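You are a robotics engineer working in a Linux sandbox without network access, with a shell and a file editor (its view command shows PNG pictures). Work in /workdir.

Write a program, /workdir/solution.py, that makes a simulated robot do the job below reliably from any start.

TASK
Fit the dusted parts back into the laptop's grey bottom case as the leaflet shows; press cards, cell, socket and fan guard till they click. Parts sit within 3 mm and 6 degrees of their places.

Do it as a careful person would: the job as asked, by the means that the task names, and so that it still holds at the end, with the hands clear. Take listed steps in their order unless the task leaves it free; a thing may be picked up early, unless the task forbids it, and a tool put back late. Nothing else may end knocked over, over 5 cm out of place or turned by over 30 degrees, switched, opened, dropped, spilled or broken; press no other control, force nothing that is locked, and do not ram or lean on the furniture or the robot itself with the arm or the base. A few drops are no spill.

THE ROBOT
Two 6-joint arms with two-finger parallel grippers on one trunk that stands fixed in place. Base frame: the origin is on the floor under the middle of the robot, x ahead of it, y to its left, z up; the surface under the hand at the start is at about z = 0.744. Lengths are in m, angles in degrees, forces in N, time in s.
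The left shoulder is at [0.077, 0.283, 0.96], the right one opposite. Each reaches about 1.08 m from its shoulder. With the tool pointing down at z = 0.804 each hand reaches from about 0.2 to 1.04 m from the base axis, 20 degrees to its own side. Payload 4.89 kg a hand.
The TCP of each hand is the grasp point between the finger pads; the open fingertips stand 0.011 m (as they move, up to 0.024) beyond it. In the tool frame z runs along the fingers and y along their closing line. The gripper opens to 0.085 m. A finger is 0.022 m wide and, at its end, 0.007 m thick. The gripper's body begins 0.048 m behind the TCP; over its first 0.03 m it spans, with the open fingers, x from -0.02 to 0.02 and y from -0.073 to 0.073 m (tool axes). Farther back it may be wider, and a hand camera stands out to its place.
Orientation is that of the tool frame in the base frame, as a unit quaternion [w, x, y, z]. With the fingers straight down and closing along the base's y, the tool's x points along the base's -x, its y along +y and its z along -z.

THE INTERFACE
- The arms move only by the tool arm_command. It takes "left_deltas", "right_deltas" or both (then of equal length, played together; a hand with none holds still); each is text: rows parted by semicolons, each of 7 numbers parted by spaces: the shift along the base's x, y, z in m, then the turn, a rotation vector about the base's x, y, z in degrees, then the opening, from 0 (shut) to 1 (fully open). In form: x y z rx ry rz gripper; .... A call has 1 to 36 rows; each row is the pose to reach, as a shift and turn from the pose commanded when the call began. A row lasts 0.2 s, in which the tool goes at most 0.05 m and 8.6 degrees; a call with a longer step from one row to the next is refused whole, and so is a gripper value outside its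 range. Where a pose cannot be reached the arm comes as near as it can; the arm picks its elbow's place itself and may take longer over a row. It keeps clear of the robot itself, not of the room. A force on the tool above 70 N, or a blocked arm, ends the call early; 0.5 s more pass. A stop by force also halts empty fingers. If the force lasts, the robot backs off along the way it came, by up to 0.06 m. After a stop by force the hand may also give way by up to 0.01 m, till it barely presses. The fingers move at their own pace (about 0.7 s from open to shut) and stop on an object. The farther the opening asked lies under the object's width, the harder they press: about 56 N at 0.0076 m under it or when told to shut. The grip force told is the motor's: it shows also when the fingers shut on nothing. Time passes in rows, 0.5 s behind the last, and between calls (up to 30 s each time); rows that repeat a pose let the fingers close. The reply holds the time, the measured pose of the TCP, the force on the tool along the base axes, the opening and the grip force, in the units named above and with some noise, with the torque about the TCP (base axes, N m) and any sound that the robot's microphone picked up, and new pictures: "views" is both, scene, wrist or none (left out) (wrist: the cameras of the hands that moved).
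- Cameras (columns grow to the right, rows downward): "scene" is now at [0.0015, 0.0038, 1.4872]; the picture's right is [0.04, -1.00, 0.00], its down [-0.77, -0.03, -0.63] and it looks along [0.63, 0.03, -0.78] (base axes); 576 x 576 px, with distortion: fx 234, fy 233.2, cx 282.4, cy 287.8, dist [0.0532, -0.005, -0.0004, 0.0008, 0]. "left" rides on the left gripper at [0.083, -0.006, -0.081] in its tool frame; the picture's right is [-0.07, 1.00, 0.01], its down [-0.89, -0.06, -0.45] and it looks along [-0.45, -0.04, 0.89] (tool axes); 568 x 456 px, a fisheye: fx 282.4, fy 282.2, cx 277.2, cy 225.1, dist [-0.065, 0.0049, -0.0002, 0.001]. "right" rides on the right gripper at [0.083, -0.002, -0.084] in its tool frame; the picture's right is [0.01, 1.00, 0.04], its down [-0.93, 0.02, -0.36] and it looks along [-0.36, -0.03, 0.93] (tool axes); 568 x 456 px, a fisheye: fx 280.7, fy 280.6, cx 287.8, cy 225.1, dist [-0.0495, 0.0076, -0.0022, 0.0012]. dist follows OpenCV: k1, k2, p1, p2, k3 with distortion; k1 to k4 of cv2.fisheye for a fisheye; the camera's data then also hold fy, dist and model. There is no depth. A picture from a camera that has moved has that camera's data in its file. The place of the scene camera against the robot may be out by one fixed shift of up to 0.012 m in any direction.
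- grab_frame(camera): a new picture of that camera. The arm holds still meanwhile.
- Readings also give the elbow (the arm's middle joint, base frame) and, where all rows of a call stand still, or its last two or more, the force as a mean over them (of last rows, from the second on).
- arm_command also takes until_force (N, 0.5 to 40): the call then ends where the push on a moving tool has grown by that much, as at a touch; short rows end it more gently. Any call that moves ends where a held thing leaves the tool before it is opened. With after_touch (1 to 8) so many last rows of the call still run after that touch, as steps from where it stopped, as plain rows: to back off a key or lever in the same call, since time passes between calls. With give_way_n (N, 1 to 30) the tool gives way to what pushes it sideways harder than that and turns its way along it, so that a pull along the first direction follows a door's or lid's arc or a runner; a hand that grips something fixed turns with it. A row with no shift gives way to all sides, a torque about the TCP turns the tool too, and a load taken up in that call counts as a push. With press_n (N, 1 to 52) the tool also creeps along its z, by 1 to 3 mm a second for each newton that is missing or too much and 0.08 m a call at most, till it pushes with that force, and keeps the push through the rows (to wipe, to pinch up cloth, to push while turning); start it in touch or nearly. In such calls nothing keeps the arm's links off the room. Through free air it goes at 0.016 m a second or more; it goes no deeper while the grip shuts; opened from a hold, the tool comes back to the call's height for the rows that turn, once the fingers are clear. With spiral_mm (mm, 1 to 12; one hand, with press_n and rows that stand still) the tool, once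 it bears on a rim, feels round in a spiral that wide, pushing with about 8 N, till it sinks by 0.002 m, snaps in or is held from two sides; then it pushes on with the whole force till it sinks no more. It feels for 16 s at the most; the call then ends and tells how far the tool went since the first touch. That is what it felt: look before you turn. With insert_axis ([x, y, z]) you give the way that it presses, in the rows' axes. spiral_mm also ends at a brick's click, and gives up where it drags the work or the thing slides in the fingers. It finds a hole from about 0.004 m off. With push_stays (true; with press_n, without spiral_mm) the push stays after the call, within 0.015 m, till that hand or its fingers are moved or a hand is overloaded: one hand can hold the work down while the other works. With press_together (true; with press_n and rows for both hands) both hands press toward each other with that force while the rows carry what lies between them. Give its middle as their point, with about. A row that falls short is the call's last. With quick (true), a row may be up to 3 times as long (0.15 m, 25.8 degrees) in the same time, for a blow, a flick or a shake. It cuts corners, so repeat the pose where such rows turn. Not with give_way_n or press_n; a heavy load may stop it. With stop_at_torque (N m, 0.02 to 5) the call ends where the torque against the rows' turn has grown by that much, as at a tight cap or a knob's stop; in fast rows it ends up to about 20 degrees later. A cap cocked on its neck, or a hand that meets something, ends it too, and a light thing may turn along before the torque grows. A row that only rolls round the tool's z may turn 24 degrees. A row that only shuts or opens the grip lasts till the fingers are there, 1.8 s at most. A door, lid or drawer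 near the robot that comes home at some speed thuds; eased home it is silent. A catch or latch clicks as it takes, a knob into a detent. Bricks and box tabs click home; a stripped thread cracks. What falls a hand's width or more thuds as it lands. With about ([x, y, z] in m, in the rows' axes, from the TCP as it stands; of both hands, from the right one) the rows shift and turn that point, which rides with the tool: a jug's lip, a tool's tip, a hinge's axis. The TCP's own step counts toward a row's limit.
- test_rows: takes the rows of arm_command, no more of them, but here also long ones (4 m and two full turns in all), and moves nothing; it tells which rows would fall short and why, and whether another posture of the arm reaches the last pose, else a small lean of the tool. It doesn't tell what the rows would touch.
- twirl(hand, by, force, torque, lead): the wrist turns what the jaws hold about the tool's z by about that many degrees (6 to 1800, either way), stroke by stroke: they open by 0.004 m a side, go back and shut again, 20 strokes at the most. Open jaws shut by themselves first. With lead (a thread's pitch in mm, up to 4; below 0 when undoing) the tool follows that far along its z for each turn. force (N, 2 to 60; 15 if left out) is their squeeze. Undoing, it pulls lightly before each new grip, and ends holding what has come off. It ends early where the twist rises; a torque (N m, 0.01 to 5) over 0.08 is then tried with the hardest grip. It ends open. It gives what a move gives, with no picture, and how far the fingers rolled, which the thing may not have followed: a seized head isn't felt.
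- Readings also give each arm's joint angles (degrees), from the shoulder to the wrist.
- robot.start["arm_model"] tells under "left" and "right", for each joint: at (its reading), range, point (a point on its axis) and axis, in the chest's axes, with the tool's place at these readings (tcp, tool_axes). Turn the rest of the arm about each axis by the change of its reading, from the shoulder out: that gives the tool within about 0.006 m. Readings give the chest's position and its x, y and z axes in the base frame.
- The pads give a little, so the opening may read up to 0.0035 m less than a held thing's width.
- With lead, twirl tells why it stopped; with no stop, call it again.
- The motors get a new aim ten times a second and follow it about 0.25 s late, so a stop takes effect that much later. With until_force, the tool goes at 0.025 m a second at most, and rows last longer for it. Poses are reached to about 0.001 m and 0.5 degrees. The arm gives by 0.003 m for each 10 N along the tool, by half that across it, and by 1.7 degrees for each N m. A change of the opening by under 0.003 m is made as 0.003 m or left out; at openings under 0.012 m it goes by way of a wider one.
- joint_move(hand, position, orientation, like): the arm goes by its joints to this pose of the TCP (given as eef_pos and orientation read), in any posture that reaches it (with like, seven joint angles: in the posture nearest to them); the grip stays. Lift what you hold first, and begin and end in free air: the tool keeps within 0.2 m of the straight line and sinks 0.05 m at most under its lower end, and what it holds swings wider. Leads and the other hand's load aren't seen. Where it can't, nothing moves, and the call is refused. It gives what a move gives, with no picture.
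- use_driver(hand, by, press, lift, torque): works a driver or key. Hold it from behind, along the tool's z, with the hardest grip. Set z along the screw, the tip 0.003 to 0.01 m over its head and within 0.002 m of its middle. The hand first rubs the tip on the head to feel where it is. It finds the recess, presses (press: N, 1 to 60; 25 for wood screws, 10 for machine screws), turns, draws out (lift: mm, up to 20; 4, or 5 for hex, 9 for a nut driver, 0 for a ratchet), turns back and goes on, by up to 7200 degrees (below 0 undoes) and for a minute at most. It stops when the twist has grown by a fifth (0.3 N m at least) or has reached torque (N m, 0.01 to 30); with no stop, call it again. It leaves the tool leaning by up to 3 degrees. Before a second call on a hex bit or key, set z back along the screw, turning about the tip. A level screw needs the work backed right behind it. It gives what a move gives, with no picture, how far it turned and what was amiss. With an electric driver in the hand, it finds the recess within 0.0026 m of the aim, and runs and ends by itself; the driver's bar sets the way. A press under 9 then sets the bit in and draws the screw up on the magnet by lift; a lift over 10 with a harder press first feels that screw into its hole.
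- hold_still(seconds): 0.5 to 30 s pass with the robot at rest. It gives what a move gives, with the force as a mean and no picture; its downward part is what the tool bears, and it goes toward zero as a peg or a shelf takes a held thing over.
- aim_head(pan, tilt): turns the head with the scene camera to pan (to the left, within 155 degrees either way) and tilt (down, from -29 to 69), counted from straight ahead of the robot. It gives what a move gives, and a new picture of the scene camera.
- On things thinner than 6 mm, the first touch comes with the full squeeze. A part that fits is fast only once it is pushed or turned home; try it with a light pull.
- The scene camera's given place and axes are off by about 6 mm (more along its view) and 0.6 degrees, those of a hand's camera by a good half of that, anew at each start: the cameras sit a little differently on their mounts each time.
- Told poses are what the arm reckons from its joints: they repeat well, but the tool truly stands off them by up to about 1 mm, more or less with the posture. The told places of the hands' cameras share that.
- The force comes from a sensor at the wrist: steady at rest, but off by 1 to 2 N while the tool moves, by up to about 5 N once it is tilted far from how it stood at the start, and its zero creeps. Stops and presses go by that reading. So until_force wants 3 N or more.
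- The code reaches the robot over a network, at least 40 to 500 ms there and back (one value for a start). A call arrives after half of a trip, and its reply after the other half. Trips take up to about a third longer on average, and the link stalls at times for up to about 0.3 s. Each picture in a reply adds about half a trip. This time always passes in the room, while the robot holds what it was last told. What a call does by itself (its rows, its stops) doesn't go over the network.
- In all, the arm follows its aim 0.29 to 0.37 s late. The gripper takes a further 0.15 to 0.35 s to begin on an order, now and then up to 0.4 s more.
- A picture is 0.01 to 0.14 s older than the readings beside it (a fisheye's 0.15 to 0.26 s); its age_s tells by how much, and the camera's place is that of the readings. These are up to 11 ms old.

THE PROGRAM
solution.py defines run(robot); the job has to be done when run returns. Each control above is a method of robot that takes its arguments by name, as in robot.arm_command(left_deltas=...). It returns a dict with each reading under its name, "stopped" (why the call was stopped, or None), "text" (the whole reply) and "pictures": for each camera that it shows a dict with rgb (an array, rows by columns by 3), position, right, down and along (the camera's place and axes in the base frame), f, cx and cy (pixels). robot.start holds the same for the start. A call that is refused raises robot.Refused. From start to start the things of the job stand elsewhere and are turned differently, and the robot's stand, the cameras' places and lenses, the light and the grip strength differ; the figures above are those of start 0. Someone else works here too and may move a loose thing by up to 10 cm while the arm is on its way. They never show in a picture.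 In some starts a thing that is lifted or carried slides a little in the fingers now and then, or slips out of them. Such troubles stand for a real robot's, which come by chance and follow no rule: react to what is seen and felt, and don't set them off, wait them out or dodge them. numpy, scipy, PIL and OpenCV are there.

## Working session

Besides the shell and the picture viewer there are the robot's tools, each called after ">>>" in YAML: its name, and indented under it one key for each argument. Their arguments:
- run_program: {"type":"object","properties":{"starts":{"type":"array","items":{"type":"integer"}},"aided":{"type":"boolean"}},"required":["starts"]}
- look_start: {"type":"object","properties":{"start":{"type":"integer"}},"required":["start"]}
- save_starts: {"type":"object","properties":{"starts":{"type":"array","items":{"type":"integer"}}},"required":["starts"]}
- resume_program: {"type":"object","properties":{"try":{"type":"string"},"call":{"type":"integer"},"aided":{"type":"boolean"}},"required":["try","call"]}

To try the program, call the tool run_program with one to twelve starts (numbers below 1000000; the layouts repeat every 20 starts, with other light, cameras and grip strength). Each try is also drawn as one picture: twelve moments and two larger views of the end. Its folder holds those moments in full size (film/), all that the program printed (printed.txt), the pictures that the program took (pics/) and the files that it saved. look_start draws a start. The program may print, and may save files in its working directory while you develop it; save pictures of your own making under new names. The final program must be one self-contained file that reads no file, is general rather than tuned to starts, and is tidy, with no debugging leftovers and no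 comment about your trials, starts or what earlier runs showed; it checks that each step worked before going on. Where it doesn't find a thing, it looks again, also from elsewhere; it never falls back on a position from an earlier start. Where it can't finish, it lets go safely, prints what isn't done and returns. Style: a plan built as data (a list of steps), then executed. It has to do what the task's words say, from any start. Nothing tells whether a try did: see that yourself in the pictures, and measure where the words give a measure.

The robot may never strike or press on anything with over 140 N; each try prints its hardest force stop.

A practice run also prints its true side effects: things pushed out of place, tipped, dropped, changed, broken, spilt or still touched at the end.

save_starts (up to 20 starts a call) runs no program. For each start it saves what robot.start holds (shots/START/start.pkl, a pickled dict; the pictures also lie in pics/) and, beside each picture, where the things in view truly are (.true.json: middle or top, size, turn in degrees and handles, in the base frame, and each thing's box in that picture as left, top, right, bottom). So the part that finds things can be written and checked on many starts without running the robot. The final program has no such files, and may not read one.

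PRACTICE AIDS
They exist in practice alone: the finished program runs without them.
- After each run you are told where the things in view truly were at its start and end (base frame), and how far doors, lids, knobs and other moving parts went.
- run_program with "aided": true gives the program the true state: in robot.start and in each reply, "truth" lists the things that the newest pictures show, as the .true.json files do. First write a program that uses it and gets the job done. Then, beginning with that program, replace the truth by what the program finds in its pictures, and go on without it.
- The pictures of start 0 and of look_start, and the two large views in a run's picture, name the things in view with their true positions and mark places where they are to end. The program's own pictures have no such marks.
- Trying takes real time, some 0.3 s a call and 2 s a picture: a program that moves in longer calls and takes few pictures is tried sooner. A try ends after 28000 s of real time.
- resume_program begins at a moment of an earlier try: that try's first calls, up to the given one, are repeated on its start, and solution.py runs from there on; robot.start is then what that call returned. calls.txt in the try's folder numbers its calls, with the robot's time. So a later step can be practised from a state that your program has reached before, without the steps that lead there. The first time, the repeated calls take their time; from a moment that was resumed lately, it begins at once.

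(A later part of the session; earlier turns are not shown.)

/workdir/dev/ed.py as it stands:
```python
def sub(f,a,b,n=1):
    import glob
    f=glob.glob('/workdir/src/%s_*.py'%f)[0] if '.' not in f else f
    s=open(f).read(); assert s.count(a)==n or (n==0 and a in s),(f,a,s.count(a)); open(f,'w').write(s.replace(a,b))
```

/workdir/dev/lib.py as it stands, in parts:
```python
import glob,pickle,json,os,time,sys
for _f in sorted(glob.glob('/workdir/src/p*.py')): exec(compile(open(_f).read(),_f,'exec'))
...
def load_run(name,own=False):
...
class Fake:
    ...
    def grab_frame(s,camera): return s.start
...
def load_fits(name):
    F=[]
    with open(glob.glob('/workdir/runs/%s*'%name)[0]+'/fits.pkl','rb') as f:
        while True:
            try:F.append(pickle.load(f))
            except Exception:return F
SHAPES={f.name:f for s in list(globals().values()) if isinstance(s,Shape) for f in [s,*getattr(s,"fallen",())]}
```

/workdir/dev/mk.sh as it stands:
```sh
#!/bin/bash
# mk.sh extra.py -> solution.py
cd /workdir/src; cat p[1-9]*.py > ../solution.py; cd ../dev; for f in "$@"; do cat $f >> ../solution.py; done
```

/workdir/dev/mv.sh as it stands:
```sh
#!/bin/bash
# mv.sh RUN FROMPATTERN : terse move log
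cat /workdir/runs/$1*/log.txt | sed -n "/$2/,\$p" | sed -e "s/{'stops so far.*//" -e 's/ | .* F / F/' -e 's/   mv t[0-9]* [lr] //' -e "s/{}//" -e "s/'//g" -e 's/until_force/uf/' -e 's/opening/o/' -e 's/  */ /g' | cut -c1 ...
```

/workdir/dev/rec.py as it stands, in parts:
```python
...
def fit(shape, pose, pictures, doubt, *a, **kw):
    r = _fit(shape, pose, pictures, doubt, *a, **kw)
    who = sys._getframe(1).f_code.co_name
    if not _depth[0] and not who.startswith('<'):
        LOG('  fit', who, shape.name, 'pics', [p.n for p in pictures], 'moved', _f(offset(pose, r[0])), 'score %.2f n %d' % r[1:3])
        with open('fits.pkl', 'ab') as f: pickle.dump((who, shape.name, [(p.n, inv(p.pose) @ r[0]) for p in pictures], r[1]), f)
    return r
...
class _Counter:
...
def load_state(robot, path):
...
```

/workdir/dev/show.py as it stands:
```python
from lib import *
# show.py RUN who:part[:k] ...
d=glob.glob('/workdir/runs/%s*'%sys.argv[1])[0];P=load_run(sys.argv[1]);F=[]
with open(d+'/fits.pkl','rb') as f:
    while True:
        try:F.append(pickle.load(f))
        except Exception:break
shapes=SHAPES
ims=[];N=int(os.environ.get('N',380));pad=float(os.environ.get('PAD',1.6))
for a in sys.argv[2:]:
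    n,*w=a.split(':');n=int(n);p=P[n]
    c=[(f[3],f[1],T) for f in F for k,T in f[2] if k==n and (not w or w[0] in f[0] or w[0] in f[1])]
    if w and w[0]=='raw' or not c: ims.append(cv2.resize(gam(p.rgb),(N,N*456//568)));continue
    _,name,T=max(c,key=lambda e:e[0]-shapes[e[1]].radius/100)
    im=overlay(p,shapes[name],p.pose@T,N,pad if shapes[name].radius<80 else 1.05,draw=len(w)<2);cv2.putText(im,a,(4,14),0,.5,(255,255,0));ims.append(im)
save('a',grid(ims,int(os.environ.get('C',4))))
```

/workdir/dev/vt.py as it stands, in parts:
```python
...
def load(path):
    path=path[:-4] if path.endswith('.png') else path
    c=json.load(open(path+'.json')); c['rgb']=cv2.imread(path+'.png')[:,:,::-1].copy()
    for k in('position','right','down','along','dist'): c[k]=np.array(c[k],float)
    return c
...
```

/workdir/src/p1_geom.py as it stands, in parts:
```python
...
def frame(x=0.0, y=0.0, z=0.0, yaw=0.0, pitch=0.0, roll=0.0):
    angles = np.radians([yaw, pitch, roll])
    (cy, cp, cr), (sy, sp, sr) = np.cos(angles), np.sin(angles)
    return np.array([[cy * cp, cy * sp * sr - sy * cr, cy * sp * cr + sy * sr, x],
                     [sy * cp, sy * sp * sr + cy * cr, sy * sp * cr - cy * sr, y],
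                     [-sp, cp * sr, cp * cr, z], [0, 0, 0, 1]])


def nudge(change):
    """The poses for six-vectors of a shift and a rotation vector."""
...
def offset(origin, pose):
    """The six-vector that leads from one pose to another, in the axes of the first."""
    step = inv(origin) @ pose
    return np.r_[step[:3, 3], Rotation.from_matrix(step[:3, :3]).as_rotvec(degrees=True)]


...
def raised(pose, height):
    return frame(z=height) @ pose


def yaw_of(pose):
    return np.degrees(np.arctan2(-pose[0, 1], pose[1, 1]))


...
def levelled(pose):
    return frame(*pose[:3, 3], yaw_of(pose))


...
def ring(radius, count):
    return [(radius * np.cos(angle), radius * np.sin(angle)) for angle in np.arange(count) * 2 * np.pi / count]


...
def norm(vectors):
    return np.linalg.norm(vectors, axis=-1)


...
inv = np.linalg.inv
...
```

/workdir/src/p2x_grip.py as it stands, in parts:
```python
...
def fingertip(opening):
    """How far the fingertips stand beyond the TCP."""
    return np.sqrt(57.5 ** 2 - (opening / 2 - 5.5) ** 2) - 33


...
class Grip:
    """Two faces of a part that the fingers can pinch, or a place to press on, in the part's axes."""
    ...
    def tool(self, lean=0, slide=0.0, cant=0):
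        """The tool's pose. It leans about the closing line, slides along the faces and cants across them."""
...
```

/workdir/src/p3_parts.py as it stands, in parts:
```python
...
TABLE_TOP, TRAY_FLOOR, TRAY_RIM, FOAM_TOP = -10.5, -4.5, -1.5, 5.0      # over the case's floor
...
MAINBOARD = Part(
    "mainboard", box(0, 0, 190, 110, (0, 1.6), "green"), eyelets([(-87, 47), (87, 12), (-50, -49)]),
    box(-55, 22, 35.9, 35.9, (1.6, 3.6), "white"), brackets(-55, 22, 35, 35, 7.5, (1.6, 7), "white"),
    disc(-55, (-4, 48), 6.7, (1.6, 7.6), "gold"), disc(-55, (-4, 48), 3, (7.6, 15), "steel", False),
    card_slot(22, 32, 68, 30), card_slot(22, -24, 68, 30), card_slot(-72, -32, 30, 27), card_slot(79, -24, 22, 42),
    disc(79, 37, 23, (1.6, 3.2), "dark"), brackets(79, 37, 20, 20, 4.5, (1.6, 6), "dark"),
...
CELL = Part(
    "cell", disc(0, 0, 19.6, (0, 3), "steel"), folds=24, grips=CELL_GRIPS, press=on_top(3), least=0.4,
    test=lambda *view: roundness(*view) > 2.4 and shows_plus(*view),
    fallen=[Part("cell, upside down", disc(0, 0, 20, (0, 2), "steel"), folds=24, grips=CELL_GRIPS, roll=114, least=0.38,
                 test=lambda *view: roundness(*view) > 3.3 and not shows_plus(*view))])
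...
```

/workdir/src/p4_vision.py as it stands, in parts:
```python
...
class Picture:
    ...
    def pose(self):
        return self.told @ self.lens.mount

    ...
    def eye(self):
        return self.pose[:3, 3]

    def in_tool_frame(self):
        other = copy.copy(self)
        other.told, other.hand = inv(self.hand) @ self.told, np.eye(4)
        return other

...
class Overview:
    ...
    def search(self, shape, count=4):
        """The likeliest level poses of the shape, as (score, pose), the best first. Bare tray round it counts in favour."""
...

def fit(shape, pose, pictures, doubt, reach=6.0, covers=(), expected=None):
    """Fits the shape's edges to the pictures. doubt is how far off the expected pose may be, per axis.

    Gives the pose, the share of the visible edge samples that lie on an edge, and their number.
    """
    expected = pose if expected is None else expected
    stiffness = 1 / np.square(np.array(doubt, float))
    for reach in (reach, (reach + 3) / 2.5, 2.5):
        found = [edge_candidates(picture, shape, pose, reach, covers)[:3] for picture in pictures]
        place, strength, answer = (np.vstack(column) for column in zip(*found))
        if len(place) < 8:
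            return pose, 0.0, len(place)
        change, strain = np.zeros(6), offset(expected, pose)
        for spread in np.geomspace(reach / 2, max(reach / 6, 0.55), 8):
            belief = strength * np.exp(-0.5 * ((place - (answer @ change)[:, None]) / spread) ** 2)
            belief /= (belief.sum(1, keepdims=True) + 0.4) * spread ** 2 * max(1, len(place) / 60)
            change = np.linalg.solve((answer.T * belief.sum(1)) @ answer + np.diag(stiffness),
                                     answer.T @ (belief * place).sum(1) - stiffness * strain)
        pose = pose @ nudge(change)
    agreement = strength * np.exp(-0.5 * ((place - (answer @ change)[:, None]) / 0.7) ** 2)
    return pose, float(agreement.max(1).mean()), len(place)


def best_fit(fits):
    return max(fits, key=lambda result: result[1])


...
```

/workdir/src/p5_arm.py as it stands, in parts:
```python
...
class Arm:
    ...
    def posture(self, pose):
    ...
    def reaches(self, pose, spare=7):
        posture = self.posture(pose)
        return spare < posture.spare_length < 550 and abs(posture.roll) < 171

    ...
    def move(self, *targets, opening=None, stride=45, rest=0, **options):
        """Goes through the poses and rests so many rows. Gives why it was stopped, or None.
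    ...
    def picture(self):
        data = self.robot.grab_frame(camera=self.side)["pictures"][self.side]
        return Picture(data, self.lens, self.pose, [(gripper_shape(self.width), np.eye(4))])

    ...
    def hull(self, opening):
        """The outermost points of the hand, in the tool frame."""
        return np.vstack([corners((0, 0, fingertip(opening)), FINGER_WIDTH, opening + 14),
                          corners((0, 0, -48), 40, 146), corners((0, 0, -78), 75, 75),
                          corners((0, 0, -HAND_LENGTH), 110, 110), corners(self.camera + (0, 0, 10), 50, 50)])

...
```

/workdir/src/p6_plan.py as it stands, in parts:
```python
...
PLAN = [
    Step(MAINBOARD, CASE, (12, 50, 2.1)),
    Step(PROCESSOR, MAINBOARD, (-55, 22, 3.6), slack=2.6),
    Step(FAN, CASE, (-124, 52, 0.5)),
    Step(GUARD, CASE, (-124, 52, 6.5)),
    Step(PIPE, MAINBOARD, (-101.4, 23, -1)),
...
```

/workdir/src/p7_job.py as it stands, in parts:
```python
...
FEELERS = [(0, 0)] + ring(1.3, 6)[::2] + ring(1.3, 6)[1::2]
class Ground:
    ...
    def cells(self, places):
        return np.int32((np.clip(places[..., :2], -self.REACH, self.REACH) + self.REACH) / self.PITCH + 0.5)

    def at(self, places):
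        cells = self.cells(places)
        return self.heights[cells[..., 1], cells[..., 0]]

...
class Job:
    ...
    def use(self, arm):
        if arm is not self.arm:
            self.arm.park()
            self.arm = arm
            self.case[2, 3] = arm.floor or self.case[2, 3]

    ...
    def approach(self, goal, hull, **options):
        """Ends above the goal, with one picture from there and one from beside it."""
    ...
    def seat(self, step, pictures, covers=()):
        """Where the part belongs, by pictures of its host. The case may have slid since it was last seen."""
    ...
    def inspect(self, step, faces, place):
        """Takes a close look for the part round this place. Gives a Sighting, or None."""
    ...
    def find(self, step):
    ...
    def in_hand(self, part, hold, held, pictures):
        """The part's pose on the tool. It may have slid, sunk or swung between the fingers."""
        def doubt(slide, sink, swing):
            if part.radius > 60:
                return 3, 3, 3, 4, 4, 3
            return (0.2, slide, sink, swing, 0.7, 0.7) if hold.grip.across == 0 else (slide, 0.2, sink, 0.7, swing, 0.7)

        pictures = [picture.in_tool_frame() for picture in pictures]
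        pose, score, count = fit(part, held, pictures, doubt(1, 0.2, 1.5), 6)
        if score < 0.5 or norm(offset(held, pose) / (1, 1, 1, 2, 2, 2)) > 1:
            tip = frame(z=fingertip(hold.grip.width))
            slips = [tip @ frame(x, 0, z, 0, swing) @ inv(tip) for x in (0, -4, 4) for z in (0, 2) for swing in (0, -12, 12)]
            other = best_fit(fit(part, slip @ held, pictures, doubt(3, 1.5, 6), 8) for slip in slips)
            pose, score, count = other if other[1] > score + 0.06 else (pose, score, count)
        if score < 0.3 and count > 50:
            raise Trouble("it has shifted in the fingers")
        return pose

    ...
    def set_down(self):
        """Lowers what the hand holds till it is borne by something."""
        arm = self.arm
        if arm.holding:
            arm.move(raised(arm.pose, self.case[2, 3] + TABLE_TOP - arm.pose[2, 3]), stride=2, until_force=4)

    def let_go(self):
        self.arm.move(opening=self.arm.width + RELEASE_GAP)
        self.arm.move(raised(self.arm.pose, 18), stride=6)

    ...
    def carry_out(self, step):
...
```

View /workdir/v/a.png

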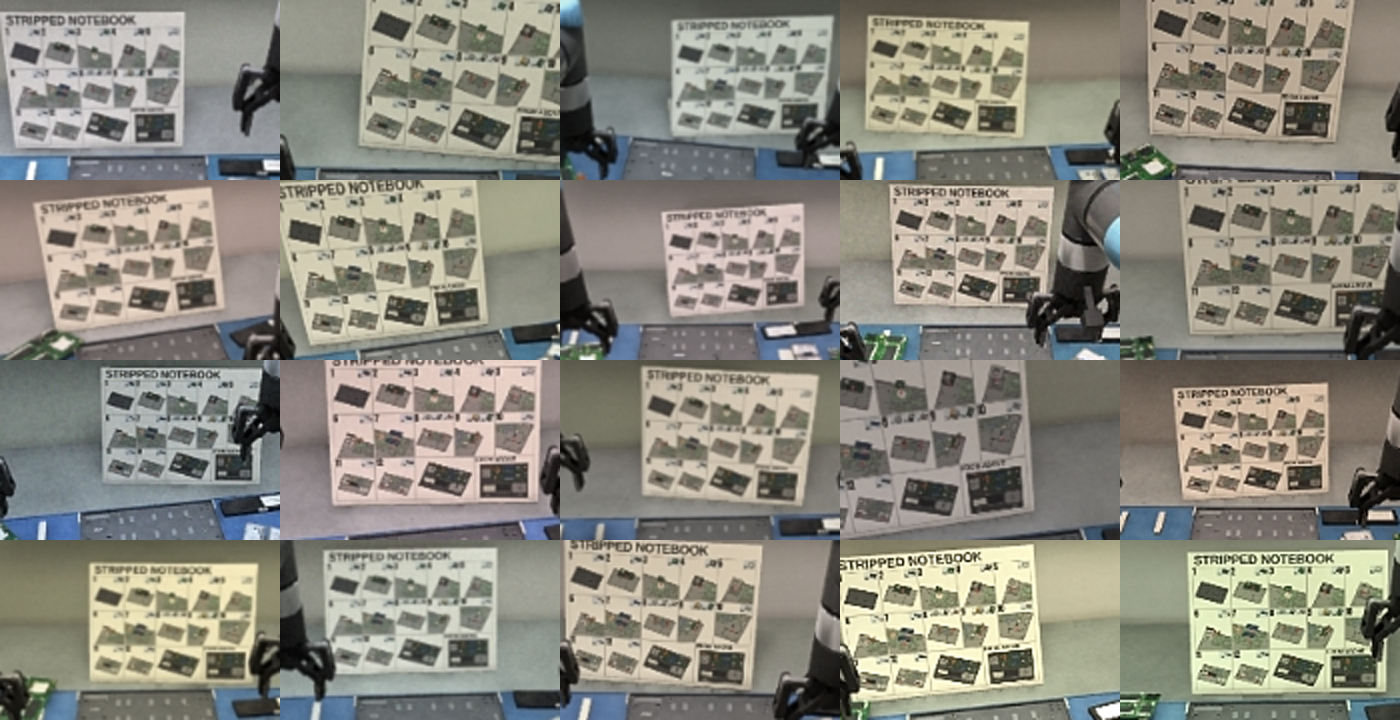

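```bash
cd /workdir/dev; cat > t29.py <<'E'
import glob,re,sys,numpy as np
name=sys.argv[1]
for f in sorted(glob.glob('/workdir/runs/*/log.txt')):
    run=f.split('/')[-2]
    if int(run[:3])<int(sys.argv[2]) or run[:3] in('026','027'): continue
    t=open(f).read();fl=dict(zip('rl',re.findall(r'FIND_CASE floor (\S+)',t)))
    m=re.search(r" FIND %s at \[(.*?)\] tilt (\d+)\n CHOOSE (.) w\d+ lean (\S+).*\n.*moved (.*) score.*\n(?:.*\n){2,4}?.*\{'opening': \d+\} z (\S+) err (.*?) \|.*F \[(.*?)\] w (\S+) g (\d+)"%name,t)
    if not m or not fl: continue
    e=np.array(m[7].split(),float)
    print(run[1:3]+'_'+run[9:],m[3],'lean',m[4],'z',m[1].split()[2],'t',m[2],'dz',m[5].split()[2],'h %.1f'%(float(m[6])-e[2]-float(fl[m[3]])),'rise %.1f'%e[2],'w',m[9],'g',m[10])
E
python t29.py cell 22
```

```text
22_1 l lean 24 z 3. t 4 dz 0.56 h 29.7 rise 2.5 w 12.9 g 1
22_5 r lean -20 z 4. t 0 dz 1.19 h 30.9 rise 0.0 w 13.2 g 0
23_1 l lean -16 z 3. t 4 dz 0.62 h 27.5 rise 0.1 w 19.7 g 74
23_3 r lean 0 z 4. t 4 dz 0.08 h 26.7 rise 0.2 w 19.6 g 44
23_8 r lean 0 z 4. t 0 dz -0.60 h 26.6 rise -1.2 w 19.6 g 88
23_9 l lean 8 z 3. t 5 dz -0.14 h 25.6 rise 0.1 w 19.6 g 56
24_1 l lean 0 z 2. t 4 dz 0.47 h 25.3 rise 0.1 w 19.7 g 72
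24_2 l lean 0 z 4. t 0 dz -0.62 h 26.4 rise 0.2 w 19.5 g 57
24_9 l lean 0 z 3. t 6 dz -0.46 h 25.4 rise -0.1 w 19.6 g 54
25_10 r lean 0 z 3. t 5 dz -1.03 h 25.7 rise 0.0 w 20.0 g 24
25_13 r lean 0 z 3. t 5 dz 0.34 h 26.5 rise 0.1 w 19.6 g 41
25_14 l lean 16 z 2. t 4 dz 0.77 h 26.1 rise 0.1 w 20.0 g 22
25_16 l lean -24 z 3. t 5 dz 0.35 h 27.0 rise -0.1 w 20.0 g 57
25_2 l lean -24 z 3. t 5 dz 0.63 h 27.6 rise 0.0 w 20.0 g 74
25_7 r lean -8 z 3. t 0 dz 0.29 h 25.3 rise 0.3 w 19.6 g 35
28_0 l lean -16 z 4. t 0 dz 0.28 h 28.5 rise -0.8 w 20.0 g 33
28_11 l lean 8 z 2. t 0 dz 0.58 h 26.1 rise 0.0 w 20.0 g 75
28_12 l lean 8 z 3. t 4 dz -0.05 h 26.7 rise 0.2 w 19.5 g 43
28_15 l lean -16 z 2. t 4 dz 1.03 h 27.3 rise 0.2 w 19.6 g 65
28_16 l lean -24 z 2. t 10 dz 0.48 h 26.6 rise 1.3 w 19.5 g 57
28_17 l lean -24 z 2. t 7 dz 1.94 h 29.0 rise 0.3 w 20.0 g 31
28_18 r lean 0 z 3. t 4 dz 1.25 h 26.9 rise 2.2 w 13.6 g 0
28_19 r lean 0 z 3. t 4 dz -0.55 h 26.5 rise 0.2 w 20.2 g 22
28_3 r lean 0 z 3. t 4 dz 0.90 h 25.6 rise 0.1 w 19.6 g 43
28_44 l lean -16 z 3. t 0 dz 0.37 h 27.5 rise 0.0 w 19.6 g 25
28_6 r lean -12 z 4. t 0 dz 0.10 h 26.6 rise 0.6 w 20.0 g 34
```

```bash
cd /workdir/dev; python - <<'E'
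from ed import sub
sub('p5','''    def way(self, start, end):''','''    def eased(self, pose, pivot):
        """The pose, leaned back about a point if that brings it within reach."""
        facing = frame(*pivot, self.posture(pose).heading)
        options = (facing @ frame(pitch=-back) @ inv(facing) @ pose for back in range(12))
        return next((option for option in options if self.reaches(raised(option, 20), 5)), pose)

    def way(self, start, end):''')
sub('p7','''        arm, stops = hold.arm, []
        for feelers in (FEELERS[:1], FEELERS):
            pictures = self.approach(self.case @ step.in_case @ inv(held), hull, stride=30)
''','''        arm, seat, stops = hold.arm, hold.goal, []
        for feelers in (FEELERS[:1], FEELERS):
            pictures = self.approach(arm.eased(seat @ inv(held), seat[:3, 3]), hull, stride=30)
''')
sub('p7','''            goal = self.seat(step, pictures) @ inv(held)
''','''            seat = self.seat(step, pictures)
            goal = arm.eased(seat @ inv(held), seat[:3, 3])
''')
sub('p7','''        goal = pose @ hold.taking
        self.snags.append(goal)
        arm.move(pose @ raised(hold.taking, 14))
''','''        goal = pose @ hold.taking
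        self.snags.append(goal)
        arm.move(pose @ raised(hold.taking, 14))
''')
E
grep "STATE 6 " ../runs/028_start18/log.txt
cat > x.py <<'E'
def run(robot):
    job=load_state(_Counter(robot),'/workdir/runs/028_start18/state_6.pkl');step=PLAN[7];rng=np.random.default_rng(0)
    s=job.find(step);job.use(job.arms[1]);s=job.inspect(step,[CELL],s.pose);job.use(job.arms[1]);home=levelled(s.pose);home[2,3]=job.case[2,3]+3.5;arm=job.arm;pose=home
    for bite in (6.5,6,5.5,5,4.5,4,3.5):
        print(bite,end=': ')
        for yaw in (0,22,45,67):
            g=Grip((0,0,3),0,20,bite,inset=.12);T=frame(yaw=yaw+60-yaw_of(home))@g.tool()
            pics=job.approach(home@T,arm.hull(26),opening=26);pose,sc,_=fit(CELL,home,pics,(2,2,.05,.05,.05,.05),7)
            if sc<.5: print('lost',sc);return
            goal=pose@T;arm.move(raised(goal,14));arm.move(goal,stride=2.5,until_force=4);z=arm.pose[2,3];arm.move(opening=13)
            print('(off %.1f h%.1f rise %.1f w%.1f F%.0f)'%(norm((pose-home)[:2,3]),z-job.case[2,3],arm.pose[2,3]-z,arm.width,norm(arm.force)),end=' ')
            if arm.holding:
                arm.move(raised(arm.pose,12),stride=5,until_force=15);arm.move(raised(home@T,8));job.set_down()
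            job.let_go()
        print()
E
./mk.sh rec.py x.py
```

```text
 STATE 6 call 294
```

>>> resume_program:
  try: "028_start18"
  call: 294
  aided: true

```text
start 18: the program ran to its end; ended at 1097 s after 344 calls; force stops 0; side effects: the hand isn't clear of lap cell; picture: runs/029_start18/film.png
truly, at the start (base frame, m): dusted mainboard middle [0.898, 0.206, 0.772], turned -8.0 degrees; laptop processor middle [0.646, 0.043, 0.763], turned 70.0 degrees; copper heat pipe middle [0.75, 0.212, 0.76], turned -91.0 degrees; laptop fan middle [0.671, 0.268, 0.758], turned -13.0 degrees; laptop battery middle [0.87, -0.414, 0.759], turned -81.0 degrees; laptop disk middle [0.772, -0.375, 0.766], turned 106.0 degrees; laptop speaker middle [0.673, -0.494, 0.758], turned 174.0 degrees; laptop speaker middle [0.69, -0.433, 0.758], turned 82.0 degrees; port board middle [0.781, -0.471, 0.766], turned -91.0 degrees; steel fan guard middle [0.659, 0.177, 0.763], turned -91.0 degrees; laptop memory card middle [0.642, -0.045, 0.763], turned -85.0 degrees; laptop memory card middle [0.635, -0.138, 0.763], turned -70.0 degrees; wireless card middle [0.639, -0.217, 0.763], turned -95.0 degrees; flash card middle [0.633, -0.284, 0.763], turned 91.0 degrees; clock cell middle [0.64, 0.103, 0.763], turned -107.0 degrees; charging socket middle [0.651, -0.406, 0.759], turned -142.0 degrees
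truly, at the end (base frame, m): dusted mainboard middle [0.859, -0.115, 0.767], turned -91.0 degrees; laptop processor middle [0.883, -0.061, 0.766], turned -91.0 degrees; copper heat pipe middle [0.884, -0.013, 0.766], turned -91.0 degrees; laptop fan middle [0.864, 0.021, 0.763], turned -91.0 degrees; laptop battery middle [0.87, -0.414, 0.759], turned -81.0 degrees; laptop disk middle [0.772, -0.375, 0.766], turned 106.0 degrees; laptop speaker middle [0.673, -0.494, 0.758], turned 174.0 degrees; laptop speaker middle [0.69, -0.433, 0.758], turned 82.0 degrees; port board middle [0.781, -0.471, 0.766], turned -91.0 degrees; steel fan guard middle [0.864, 0.021, 0.767], turned 179.0 degrees; laptop memory card middle [0.891, -0.138, 0.765], turned -91.0 degrees; laptop memory card middle [0.835, -0.136, 0.765], turned -91.0 degrees; wireless card middle [0.639, -0.217, 0.763], turned -95.0 degrees; flash card middle [0.633, -0.284, 0.763], turned 91.0 degrees; clock cell middle [0.64, 0.104, 0.763], turned -114.0 degrees; charging socket middle [0.651, -0.406, 0.759], turned -142.0 degrees
6.5: (off 0.0 h24.2 rise 0.2 w19.6 F1) (off 0.4 h24.5 rise 0.0 w19.6 F1) (off 0.9 h24.8 rise 0.0 w19.6 F1) (off 0.6 h24.0 rise 0.0 w20.0 F3) 
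6: (off 0.2 h25.2 rise -0.1 w19.2 F1) (off 0.4 h25.7 rise -0.1 w19.6 F1) (off 0.5 h25.6 rise 0.0 w19.6 F1) (off 0.5 h25.8 rise 0.8 w20.0 F2) 
5.5: (off 0.3 h25.6 rise 0.0 w19.6 F1) (off 0.6 h25.7 rise 0.0 w19.6 F1) (off 1.0 h25.8 rise 0.0 w19.6 F1) (off 1.5 h25.0 rise 0.2 w20.0 F1) 
5: (off 0.3 h25.6 rise -0.1 w19.6 F1) (off 0.6 h25.8 rise 0.0 w19.6 F1) (off 0.2 h26.0 rise -0.1 w19.6 F1) (off 0.9 h26.2 rise 0.3 w20.0 F1) 
4.5: (off 0.8 h26.6 rise 0.0 w19.6 F1) (off 0.4 h27.1 rise -0.1 w19.6 F1) (off 0.3 h26.4 rise -0.1 w19.6 F2) (off 1.0 h26.7 rise 0.4 w19.6 F1) 
4: (off 0.8 h27.5 rise 0.1 w19.6 F1) (off 0.6 h26.6 rise 0.0 w19.6 F1) (off 0.6 h27.2 rise -0.1 w19.6 F0) (off 0.4 h27.0 rise 0.0 w19.6 F1) 
3.5: (off 1.1 h27.3 rise 0.0 w20.0 F1) (off 0.9 h27.3 rise 0.0 w19.6 F1) (off 0.6 h27.7 rise 0.0 w19.6 F1) (off 0.5 h27.3 rise 0.0 w19.6 F1)
```

```bash
cd /workdir/dev; python - <<'E'
from ed import sub
sub('p7','''        """Takes whatever else shows on the tray round a part for one of the foam blocks."""
        x, y, z = (inv(self.case) @ sighting.pose)[:3, 3]
''','''        """Takes whatever else shows on the tray round a part, or holds it up, for one of the foam blocks."""
        x, y, z = (inv(self.case) @ sighting.pose)[:3, 3]
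''')
sub('p7','''        for cell in self.cells(places[(strange > 0) & (self.at(places) == TRAY_FLOOR)]):
''','''        beneath = np.all(abs(places - (x, y, z)) < 9, -1) & (0 < z < FOAM_TOP)
        for cell in self.cells(places[((strange > 0) | beneath) & (self.at(places) == TRAY_FLOOR)]):
''')
sub('p3','across, 20, 4.3, inset','across, 20, 4.9, inset')
E
cat t15.py; python lg.py 028 | grep -v '^==' | grep -E 'v[3-9]\.|v1[0-9]\.|s[0-3][0-9]\b|GUARD|b[0-9]|camlow' | cut -c1-200 | head -50
```

```text
from lib import *
exec('def _hold'+open('rec.py').read().split('def _hold')[1].split('_wrap(')[0])
Ground.add_foam=lambda s,x:None
for s in map(int,sys.argv[1:]) if sys.argv[1:] else range(20):
    job=Job(Fake(s));job.case,things=layout(s);o=[];t0=time.time()
    for step in PLAN:
        k=next((k for k,t in enumerate(things) if t[0] is step.part),None)
        if k is not None:
            pose=things.pop(k)[1]
            if step.part is GUARD: pose=raised(pose,-0)
            try: h=job.choose(Sighting(step.part,pose,None),job.case@step.in_case);job.arm=h.arm;h.arm.pose=h.goal@h.carrying;d=_hold(job,h).replace(' lean 0','').replace(' slide 0','').replace(' slide -0','').replace('lean ','L').replace('slide ','S').replace(' ','')
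            except Trouble as t: d='NONE'
            o.append(step.part.name[:3]+':'+d)
        job.done.append(step)
    print(s,'%.0fs'%(time.time()-t0),' '.join(o))
heat pi : see#78 64/36 l w14 stand0.7 in_h#82(-1.6 -0.4 2.0)s44 v7.4 v7.9 v8.7 v4.0 v8.2 v3.8 v7.4 v8.2 v4.7 chec#86(0.4 0.6 -0.6)s59 t=451
speaker : see#166 63/63 see#168 65/25 r w56 v4.4 v1.0 chec#176(-0.2 1.2 0.5 r3,-0,0) t=1012
battery : see#136 75/23 r w54 v3.4 v-0.1 chec#144(0.1 0.2 0.2) t=1036
heat pi : see#66 11/8 see#68 62/34 l w14 lean 4 stand1.5 in_h#72(0.0 0.1 1.4)s41 v3.0 chec#74(-0.0 0.5 -0.1)s57 t=446
heat pi : see#64 62/32 l w62 lean 20 slide -4 stand2.0 pick#66(0.2 0.5 -1.0) v-0.1 seat#70(-1.0 -1.5 0.1)s37 chec#70(-0.5 0.1 0.2) t=412
memory  : see#72 69/32 l w68 lean -24 slide 4 seat#76(1.1 1.9 0.1)s34 v1.5 chec#78(0.1 -0.1 1.5) snap@5/1 t=484
cell : see#88 75/30 r w20 stand4.1 v4.0 chec#94(-0.1 0.1 0.9 r-1,2,-0) snap@15/3 t=529
cell : see#88 68/28 l w20 lean -16 stand2.5 in_h#92(0.3 -0.1 0.1 r-5,0,0) v3.1 chec#94(0.2 0.3 1.1 r-4,-1,-0) snap@14/4 t=533
cell : see#102 92/35 @[-198 -174 4] r w20 lean -12 stand3.1 in_h#106(0.2 1.5 0.2 r4,1,-0)s56 v12.3 **the arm didn't get there** v38.4 see#109 76/76 @[93 66 7] tilt 15 r w20 lean -24 stand2.4 camlow b2
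```

```bash
cd /workdir/dev; for r in ../runs/028*; do echo -n "${r##*start}: "; grep 'fit seat' $r/log.txt | awk '{printf "%s%d ", substr($3,1,1), $(NF-2)*100}' | tr ' ' '\n' | sort -k1.2n | head -5 | tr '\n' ' '; echo; done; ./mv.sh 028_start0 'FIND heat' | grep -E 'fit|o:' | head; N=420 C=3 PAD=1.2 python show.py 028_start0 82:in_hand 83:in_hand 85:in_hand
```

```text
0: c52 m52 m53 c54 c54 
11: c50 c51 c54 c56 m56 
12: c49 c53 c54 c55 c55 
15: c57 c57 c59 c59 m59 
16: c48 c52 c54 c57 c59 
17: c45 c48 m48 m52 c54 
18: m47 c49 c49 c50 m50 
19: m34 m37 c51 c54 c55 
3: c50 c52 m56 m60 c61 
44: m46 m49 c55 m55 c56 
6: c54 c56 c56 c57 c59 
 fit pick heat pipe pics [80, 81] moved -0.34 0.11 0.11 0.42 -0.40 0.02 score 0.57 n 189
{o: 7} z 779.3 err 0.00 0.00 0.00 F[0.7 0.2 0. ] w 14.1 g 38 
 fit in_hand heat pipe pics [82, 83] moved -1.56 -0.39 2.01 -1.11 1.24 -0.10 score 0.44 n 86
 fit seat mainboard pics [82, 83] moved 0.54 0.22 -0.00 0.00 0.00 0.60 score 0.56 n 244
 fit in_hand heat pipe pics [84, 85] moved -0.44 -0.25 0.77 0.20 -0.35 -0.35 score 0.50 n 84
 fit seat mainboard pics [84, 85] moved 0.37 0.33 -0.00 -0.00 0.00 -0.28 score 0.58 n 248
{o: 18.1} z 786.5 err 0.00 0.10 0.00 F[ 0.6 0. -0.4] w 18.0 g 0 
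 fit seat mainboard pics [86, 87] moved 0.58 -0.06 0.01 -0.00 0.00 -0.30 score 0.53 n 234
 fit check heat pipe pics [86, 87] moved 0.39 0.62 -0.55 -0.75 -1.10 -0.33 score 0.59 n 255
 fit pick memory card pics [90, 91] moved -0.02 -0.14 0.06 -0.01 -0.01 0.02 score 0.71 n 434
```

View /workdir/v/a.png

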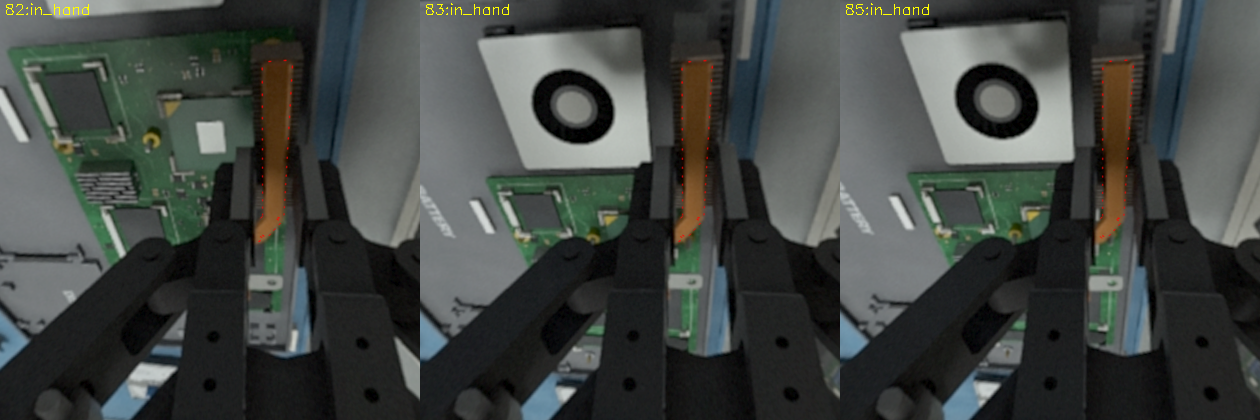

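```bash
cd /workdir/dev; python - <<'E'
from ed import sub
sub('p4','''def fit(shape, pose, pictures, doubt, reach=6.0, covers=(), expected=None):
    """Fits the shape's edges to the pictures. doubt is how far off the expected pose may be, per axis.

    Gives the pose, the share of the visible edge samples that lie on an edge, and their number.
    """
    expected = pose if expected is None else expected
    stiffness = 1 / np.square(np.array(doubt, float))
''','''def fit(shape, pose, pictures, doubt, reach=6.0, covers=(), pivot=None):
    """Fits the shape's edges to the pictures. doubt is how far off the pose may be, per axis of its own or of a pivot.

    Gives the pose, the share of the visible edge samples that lie on an edge, and their number.
    """
    expected, pivot = pose, np.eye(4) if pivot is None else inv(pose) @ pivot
    leverage = np.array([offset(pivot, step @ pivot) for step in nudge(np.eye(6))]) / doubt
    stiffness = leverage @ leverage.T
''')
sub('p4','''answer + np.diag(stiffness),''','''answer + stiffness,''')
sub('p4','''- stiffness * strain)''','''- stiffness @ strain)''')
s=open('/workdir/src/p7_job.py').read()
a=s.index('        def doubt(slide');b=s.index('            pose, score, count = other if')
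s=s[:a]+'''        pictures, tip = [picture.in_tool_frame() for picture in pictures], frame(z=fingertip(hold.grip.width))
        sag = 2 if part.radius > 60 else 0.7
        pose, score, count = fit(part, held, pictures, (0.7, 0.25, 0.25, sag, 2 * sag, 0.7), 6, pivot=tip)
        if score < 0.5 or norm(offset(held, pose) / (1, 1, 1, 2, 2, 2)) > 1:
            slips = [tip @ frame(x, 0, z, 0, swing) @ inv(tip) for x in (0, -4, 4) for z in (0, 2) for swing in (0, -12, 12)]
            other = best_fit(fit(part, slip @ held, pictures, (3, 0.25, 1.5, sag, 6, 0.7), 8, pivot=tip) for slip in slips)
'''+s[b:]
open('/workdir/src/p7_job.py','w').write(s)
E
grep -n "expected=" ../src/*.py
cat > t30.py <<'E'
from lib import *
import types
name=sys.argv[1]
for d in sorted(glob.glob('/workdir/runs/02[238]*')):
    run=d.split('/')[-1];t=open(d+'/log.txt').read()
    m=re.search(r'CHOOSE . w(\d+) lean (\S+).*\n  fit pick %s.*\n(?:   mv.*\n)+  fit in_hand %s pics \[(\d+), \d+\] moved (.*) score (\S+).*\n(?:.*\n){1,3}?.*: 4\} z \S+ err \S+ \S+ (\S+)'%(name,name),t)
    if not m: continue
    P=load_run(run);n=int(m[3]);f=next(f for f in load_fits(run) if f[0]=='in_hand' and f[2][0][0]==n)
    pose=inv(P[n].hand)@P[n].pose@f[2][0][1];old=np.array(m[4].split(),float);held=pose@inv(nudge(old))
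    h=types.SimpleNamespace(grip=types.SimpleNamespace(width=int(m[1])))
    new=Job.in_hand(None,SHAPES[name],h,held,P[n:n+2]);g=lambda v:' '.join('%.1f'%x for x in v)
    print(run[1:3]+'_'+run[9:],'w'+m[1],'old',g(old),'| new',g(offset(held,new)),'| v %.1f'%(float(m[6])-3))
E
python t30.py 'heat pipe'; python lg.py 028_start19 heat memory; N=460 C=3 python show.py 028_start19 70:seat 71:seat 77:seat
```

```text
== 028_start19 16 fitted 1077 s
heat pi : see#64 62/32 l w62 lean 20 slide -4 stand2.0 pick#66(0.2 0.5 -1.0) v-0.1 seat#70(-1.0 -1.5 0.1)s37 chec#70(-0.5 0.1 0.2) t=412
memory  : see#72 69/32 l w68 lean -24 slide 4 seat#76(1.1 1.9 0.1)s34 v1.5 chec#78(0.1 -0.1 1.5) snap@5/1 t=484
memory  : see#80 81/81 see#82 68/31 r w30 lean 24 stand2.5 v2.5 chec#88(0.2 0.1 1.9) snap@1/1 t=540Traceback (most recent call last):
  File "/workdir/dev/t30.py", line 6, in <module>
    m=re.search(r'CHOOSE . w(\d+) lean (\S+).*\n  fit pick %s.*\n(?:   mv.*\n)+  fit in_hand %s pics \[(\d+), \d+\] moved (.*) score (\S+).*\n(?:.*\n){1,3}?.*: 4\} z \S+ err \S+ \S+ (\S+)'%(name,name),t)
      ^^
NameError: name 're' is not defined. Did you forget to import 're'?
```

View /workdir/v/a.png

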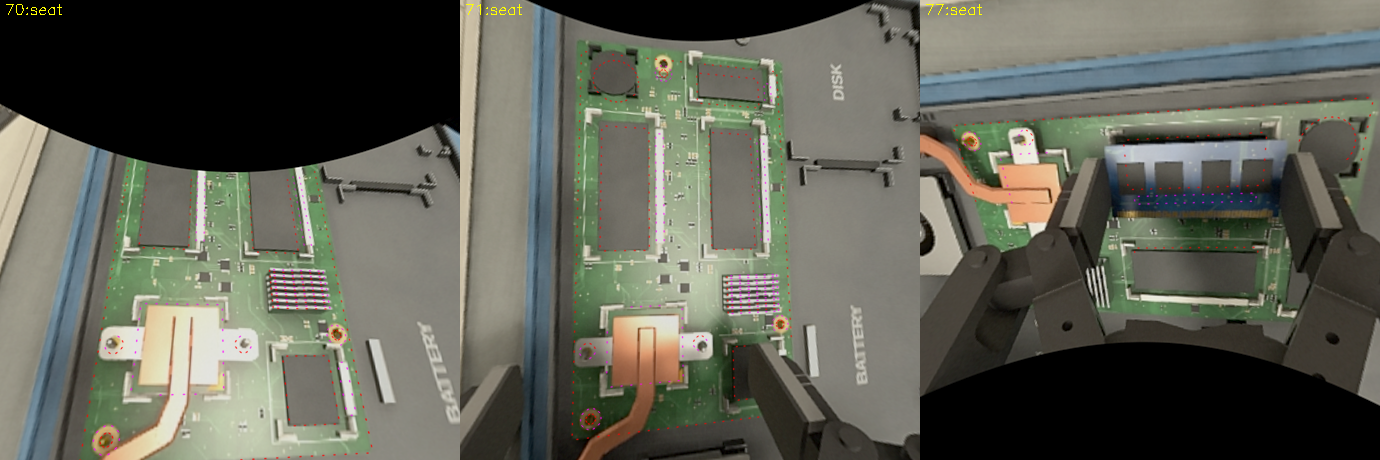

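```bash
cd /workdir/dev; sed -i 's/^import glob,pickle/import re,glob,pickle/' lib.py; python t30.py 'heat pipe'; cat > t31.py <<'E'
from lib import *
run='028_start19';P=load_run(run);F=load_fits(run);case=pickle.load(open('/workdir/runs/%s/state_3.pkl'%run,'rb'))['case'];known=case@PLAN[0].in_case
for n in (70,76,78):
    cov=[(s.part,case@s.in_case) for s in PLAN[1:5]];o=[]
    for x,y in [(0,0)]+ring(2.5,6)+ring(7,4):
        r=fit(MAINBOARD,known@frame(x,y),P[n:n+2],(3,3,.1,.02,.02,1.5),8,cov);o.append('%.1f,%.1f,%.1f:%d'%(*offset(known,r[0])[[0,1,5]],r[1]*100))
    r=fit(MAINBOARD,known,P[n:n+2],(3,3,3,2,2,1.5),8,cov)
    print(n,set(o),'free',offset(known,r[0]),round(r[1],2))
E
python t31.py; grep -E 'fit (seat|check)|FIND_CASE' ../runs/028_start19/log.txt | head -24 | cut -c6-110
```

```text
22_1 w14 old -0.6 -0.7 0.8 -1.0 2.1 0.1 | new -0.3 -0.3 -0.2 0.3 0.3 -0.1 | v 0.4
22_5 w62 old 0.5 -0.2 -0.7 -1.7 -0.2 -0.0 | new 1.2 -0.1 -3.6 -0.3 -4.0 -0.0 | v 0.5
23_1 w14 old -0.1 -0.5 0.0 -0.9 -0.5 -0.1 | new -0.1 -0.4 0.2 -0.4 -0.2 -0.2 | v -0.1
23_3 w14 old 4.9 -0.2 -2.9 -7.0 -6.0 1.1 | new 5.0 0.3 0.3 -1.6 -10.1 0.9 | v -3.2
23_8 w14 old -0.2 0.2 -1.6 -1.0 -0.7 -0.1 | new -0.4 0.1 -0.2 -0.6 1.1 -0.0 | v -1.1
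23_9 w14 old -0.1 -0.4 0.8 -1.9 1.5 -0.1 | new 0.0 -0.2 0.3 -1.3 0.5 -0.2 | v 1.6
28_0 w14 old -1.6 -0.4 2.0 -1.1 1.2 -0.1 | new -0.0 -0.2 -0.1 0.8 -0.5 -0.5 | v 7.4
28_11 w14 old -0.1 -0.6 0.4 -1.8 1.2 -0.1 | new -0.0 -0.4 0.3 -1.3 0.7 -0.2 | v 0.9
28_12 w14 old -0.4 -0.2 1.6 -1.6 0.4 0.1 | new 0.3 -0.1 0.4 -0.6 -0.1 0.1 | v 2.4
28_15 w14 old -0.1 0.1 0.0 0.6 0.4 -0.1 | new -0.1 0.0 -0.2 0.3 0.4 -0.1 | v 1.2
28_16 w14 old -0.0 -0.1 0.1 -0.0 1.2 -0.1 | new 0.1 -0.1 -0.3 0.4 0.3 -0.1 | v 0.6
28_17 w14 old 0.0 0.1 1.4 -2.0 0.8 0.2 | new -0.2 -0.0 1.3 -2.6 -0.3 0.2 | v 3.0
28_18 w14 old 0.3 -0.6 -1.5 -1.8 -0.1 -0.4 | new 0.0 -0.4 0.1 -0.9 1.1 -0.4 | v -1.4
28_19 w62 old -0.1 0.6 -0.2 0.9 -0.5 -0.6 | new -0.2 0.3 -0.4 0.1 -0.4 -0.3 | v -0.1
28_3 w14 old 0.3 -0.1 -0.3 -0.3 -0.9 0.1 | new 0.2 -0.0 0.1 -0.2 -0.5 0.1 | v 0.1
28_44 w14 old -0.0 -0.2 -0.1 -0.4 0.3 -0.2 | new 0.0 -0.1 -0.1 -0.1 0.3 -0.2 | v 0.3
28_6 w14 old 0.1 -0.3 -0.6 -1.8 -1.0 -0.2 | new -0.2 -0.2 0.6 -1.4 0.1 -0.2 | v -0.8
70 {'0.0,-2.5,-1.8:35', '-6.7,-1.0,-0.7:29', '-0.6,-2.1,-1.4:32', '-0.5,-1.0,-0.7:36', '1.6,-1.1,-0.6:31', '6.9,-1.1,-0.5:26', '-0.6,6.1,-0.2:26', '-0.6,-3.9,-0.7:26', '-0.6,-1.0,-0.7:37', '-0.6,-1.0,-0.7:36'} free [-0.53 -0.67  3.99  0.37 -2.48 -0.63] 0.65
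76 {'0.8,-0.5,-0.4:29', '0.7,-0.5,-0.4:30', '1.2,-0.7,-0.5:27', '-0.9,-0.8,-0.7:30', '0.8,-0.6,-0.4:29', '0.9,-0.6,-0.5:28', '3.6,-0.6,-0.4:27', '0.7,-6.6,-0.2:18', '-6.9,-0.6,-0.6:26', '1.2,5.9,-0.1:26', '0.6,-0.6,-0.4:30'} free [-0.   -0.63  3.58  0.46 -2.29 -0.61] 0.51
78 {'1.0,-0.6,-0.2:57', '-4.8,-0.6,-0.2:40', '1.1,6.7,-0.6:28', '3.9,-0.6,-0.2:40', '1.0,-4.6,-0.2:31'} free [ 1.07 -0.54  0.37 -0.2  -0.06 -0.21] 0.59
_CASE floor 756.49 mount 1.02 2.07 -3.65 -0.23 -0.08 0.13
_CASE floor 757.69 mount 2.06 1.83 -0.85 -0.21 0.23 0.12
 seat case pics [34, 35] moved -0.30 0.36 0.08 0.00 -0.00 0.10 score 0.72 n 598
 seat case pics [36, 37] moved 0.10 0.04 0.05 0.00 -0.00 0.00 score 0.69 n 677
 check mainboard pics [36, 37] moved -0.02 0.41 0.33 0.08 -0.10 -0.12 score 0.73 n 946
 seat mainboard pics [42, 43] moved 0.20 -0.15 0.10 0.00 -0.00 -0.13 score 0.60 n 583
 seat mainboard pics [44, 45] moved 0.30 -0.06 0.09 0.00 -0.00 0.02 score 0.62 n 692
 check processor pics [44, 45] moved -0.15 0.26 0.27 0.33 0.45 0.18 score 0.68 n 284
 seat case pics [52, 53] moved -0.65 0.18 0.01 0.00 -0.00 0.13 score 0.64 n 634
 seat case pics [54, 55] moved 0.05 -0.03 0.02 0.00 0.00 -0.01 score 0.64 n 697
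 check fan pics [54, 55] moved -0.47 0.23 0.50 0.29 -0.17 -0.07 score 0.67 n 402
 seat case pics [60, 61] moved 0.00 0.12 0.00 0.00 -0.00 0.01 score 0.66 n 597
 seat case pics [62, 63] moved -0.17 -0.27 -0.00 0.00 -0.00 -0.01 score 0.66 n 697
 check fan guard pics [62, 63] moved -0.28 -0.08 1.31 -0.04 0.29 0.03 score 0.85 n 264
 seat mainboard pics [68, 69] moved 0.37 0.51 0.07 -0.00 -0.00 -0.19 score 0.67 n 847
 seat mainboard pics [70, 71] moved -0.97 -1.49 0.06 -0.00 0.00 -0.56 score 0.37 n 801
 check heat pipe pics [70, 71] moved -0.48 0.11 0.21 -0.25 -1.90 0.09 score 0.60 n 236
 seat mainboard pics [76, 77] moved 1.09 1.85 0.07 0.00 0.00 1.24 score 0.34 n 440
 seat mainboard pics [78, 79] moved 0.12 0.10 0.07 -0.00 -0.00 0.33 score 0.66 n 462
 check memory card pics [78, 79] moved 0.15 -0.08 1.46 0.62 -0.19 -0.33 score 0.77 n 434
 seat mainboard pics [86, 87] moved -0.16 -0.34 0.06 0.00 -0.00 0.24 score 0.58 n 391
 seat mainboard pics [88, 89] moved -0.10 0.26 0.07 0.00 -0.00 -0.16 score 0.60 n 536
 check memory card pics [88, 89] moved 0.22 0.12 1.90 0.66 -0.36 -0.00 score 0.63 n 434
 seat mainboard pics [106, 107] moved 0.03 0.03 0.03 0.00 -0.00 0.02 score 0.66 n 578
```

```bash
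cd /workdir/dev; ./mv.sh 028_start19 'FIND heat' | head -16 | tail -10;  ./mv.sh 028_start19 'pics .76' | head -8; N=460 C=3 PAD=1.1 python show.py 028_start19 69:in_hand:x 71:check:x 75:raw
```

```text
{uf: 15} z 792.0 err -0.10 0.00 -0.20 F[-0.3 -1.1 -1.8] w 61.9 g 25 
 fit in_hand heat pipe pics [68, 69] moved -0.15 0.62 -0.20 0.87 -0.48 -0.55 score 0.68 n 164
 fit seat mainboard pics [68, 69] moved 0.37 0.51 0.07 -0.00 -0.00 -0.19 score 0.67 n 847
{uf: 6} z 793.0 err -0.41 0.00 -0.51 F[ 0.2 2.1 -0.3] w 61.9 g 25 
{uf: 4} z 783.4 err 0.49 -0.10 2.89 F[-0.1 2. 0.8] w 61.9 g 25 STOP 
{o: 65.9} z 783.0 err -0.10 0.00 -0.40 F[ 0.1 2.2 -0.9] w 65.9 g 0 
 z 801.1 err 0.50 0.10 0.10 F[ 1.9 2.3 -1.2] w 66.2 g 0 
 fit seat mainboard pics [70, 71] moved -0.97 -1.49 0.06 -0.00 0.00 -0.56 score 0.37 n 801
 fit check heat pipe pics [70, 71] moved -0.48 0.11 0.21 -0.25 -1.90 0.09 score 0.60 n 236
 FIT_PART heat pipe True t=412
 fit in_hand memory card pics [76, 77] moved 0.09 -0.03 0.11 -0.65 -0.10 0.13 score 0.69 n 392
 fit seat mainboard pics [76, 77] moved 1.09 1.85 0.07 0.00 0.00 1.24 score 0.34 n 440
{uf: 6} z 791.4 err -0.10 0.49 0.08 F[-0.1 -0.2 -1.1] w 67.7 g 19 
{uf: 4} z 782.8 err 0.10 -0.01 4.48 F[-0.5 0.4 0.7] w 67.7 g 19 STOP 
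{o: 71.7} z 782.9 err 0.00 0.00 0.10 F[-0.3 0. -0.6] w 71.6 g 0 
 z 800.2 err 0.10 0.10 -0.70 F[ 0.4 -0.1 -1.2] w 71.6 g 0 
 fit seat mainboard pics [78, 79] moved 0.12 0.10 0.07 -0.00 -0.00 0.33 score 0.66 n 462
 fit check memory card pics [78, 79] moved 0.15 -0.08 1.46 0.62 -0.19 -0.33 score 0.77 n 434
```

View /workdir/v/a.png

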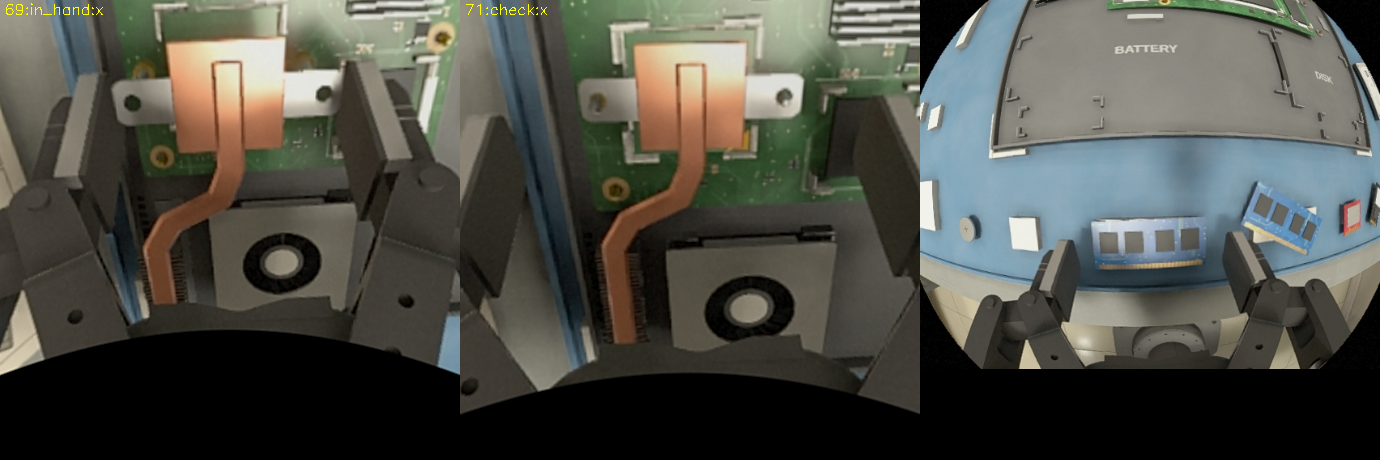

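```bash
cd /workdir/dev; grep "STATE 3 " ../runs/028_start19/log.txt
cat > x.py <<'E'
def run(robot):
    job=load_state(_Counter(robot),'/workdir/runs/028_start19/state_3.pkl');step=PLAN[4];mv=Arm.move;on=[0]
    def move(self,*a,**k):
        r=mv(self,*a,**k)
        if on[0]:
            t=robot.grab_frame(camera=self.side).get('truth');t=t['things'] if isinstance(t,dict) else t
            print('z%.0f w%.0f:'%(self.pose[2,3],self.width),*['%.1f'%x['tilt'] for x in t if 'mainboard' in x['name'] or 'pipe' in x['name']],end=' | ')
        return r
    Arm.move=move;pl=job.place
    def place(*a): on[0]=1;pl(*a)
    job.place=place
    job.carry_out(step)
E
./mk.sh rec.py x.py
```

```text
 STATE 3 call 177
```

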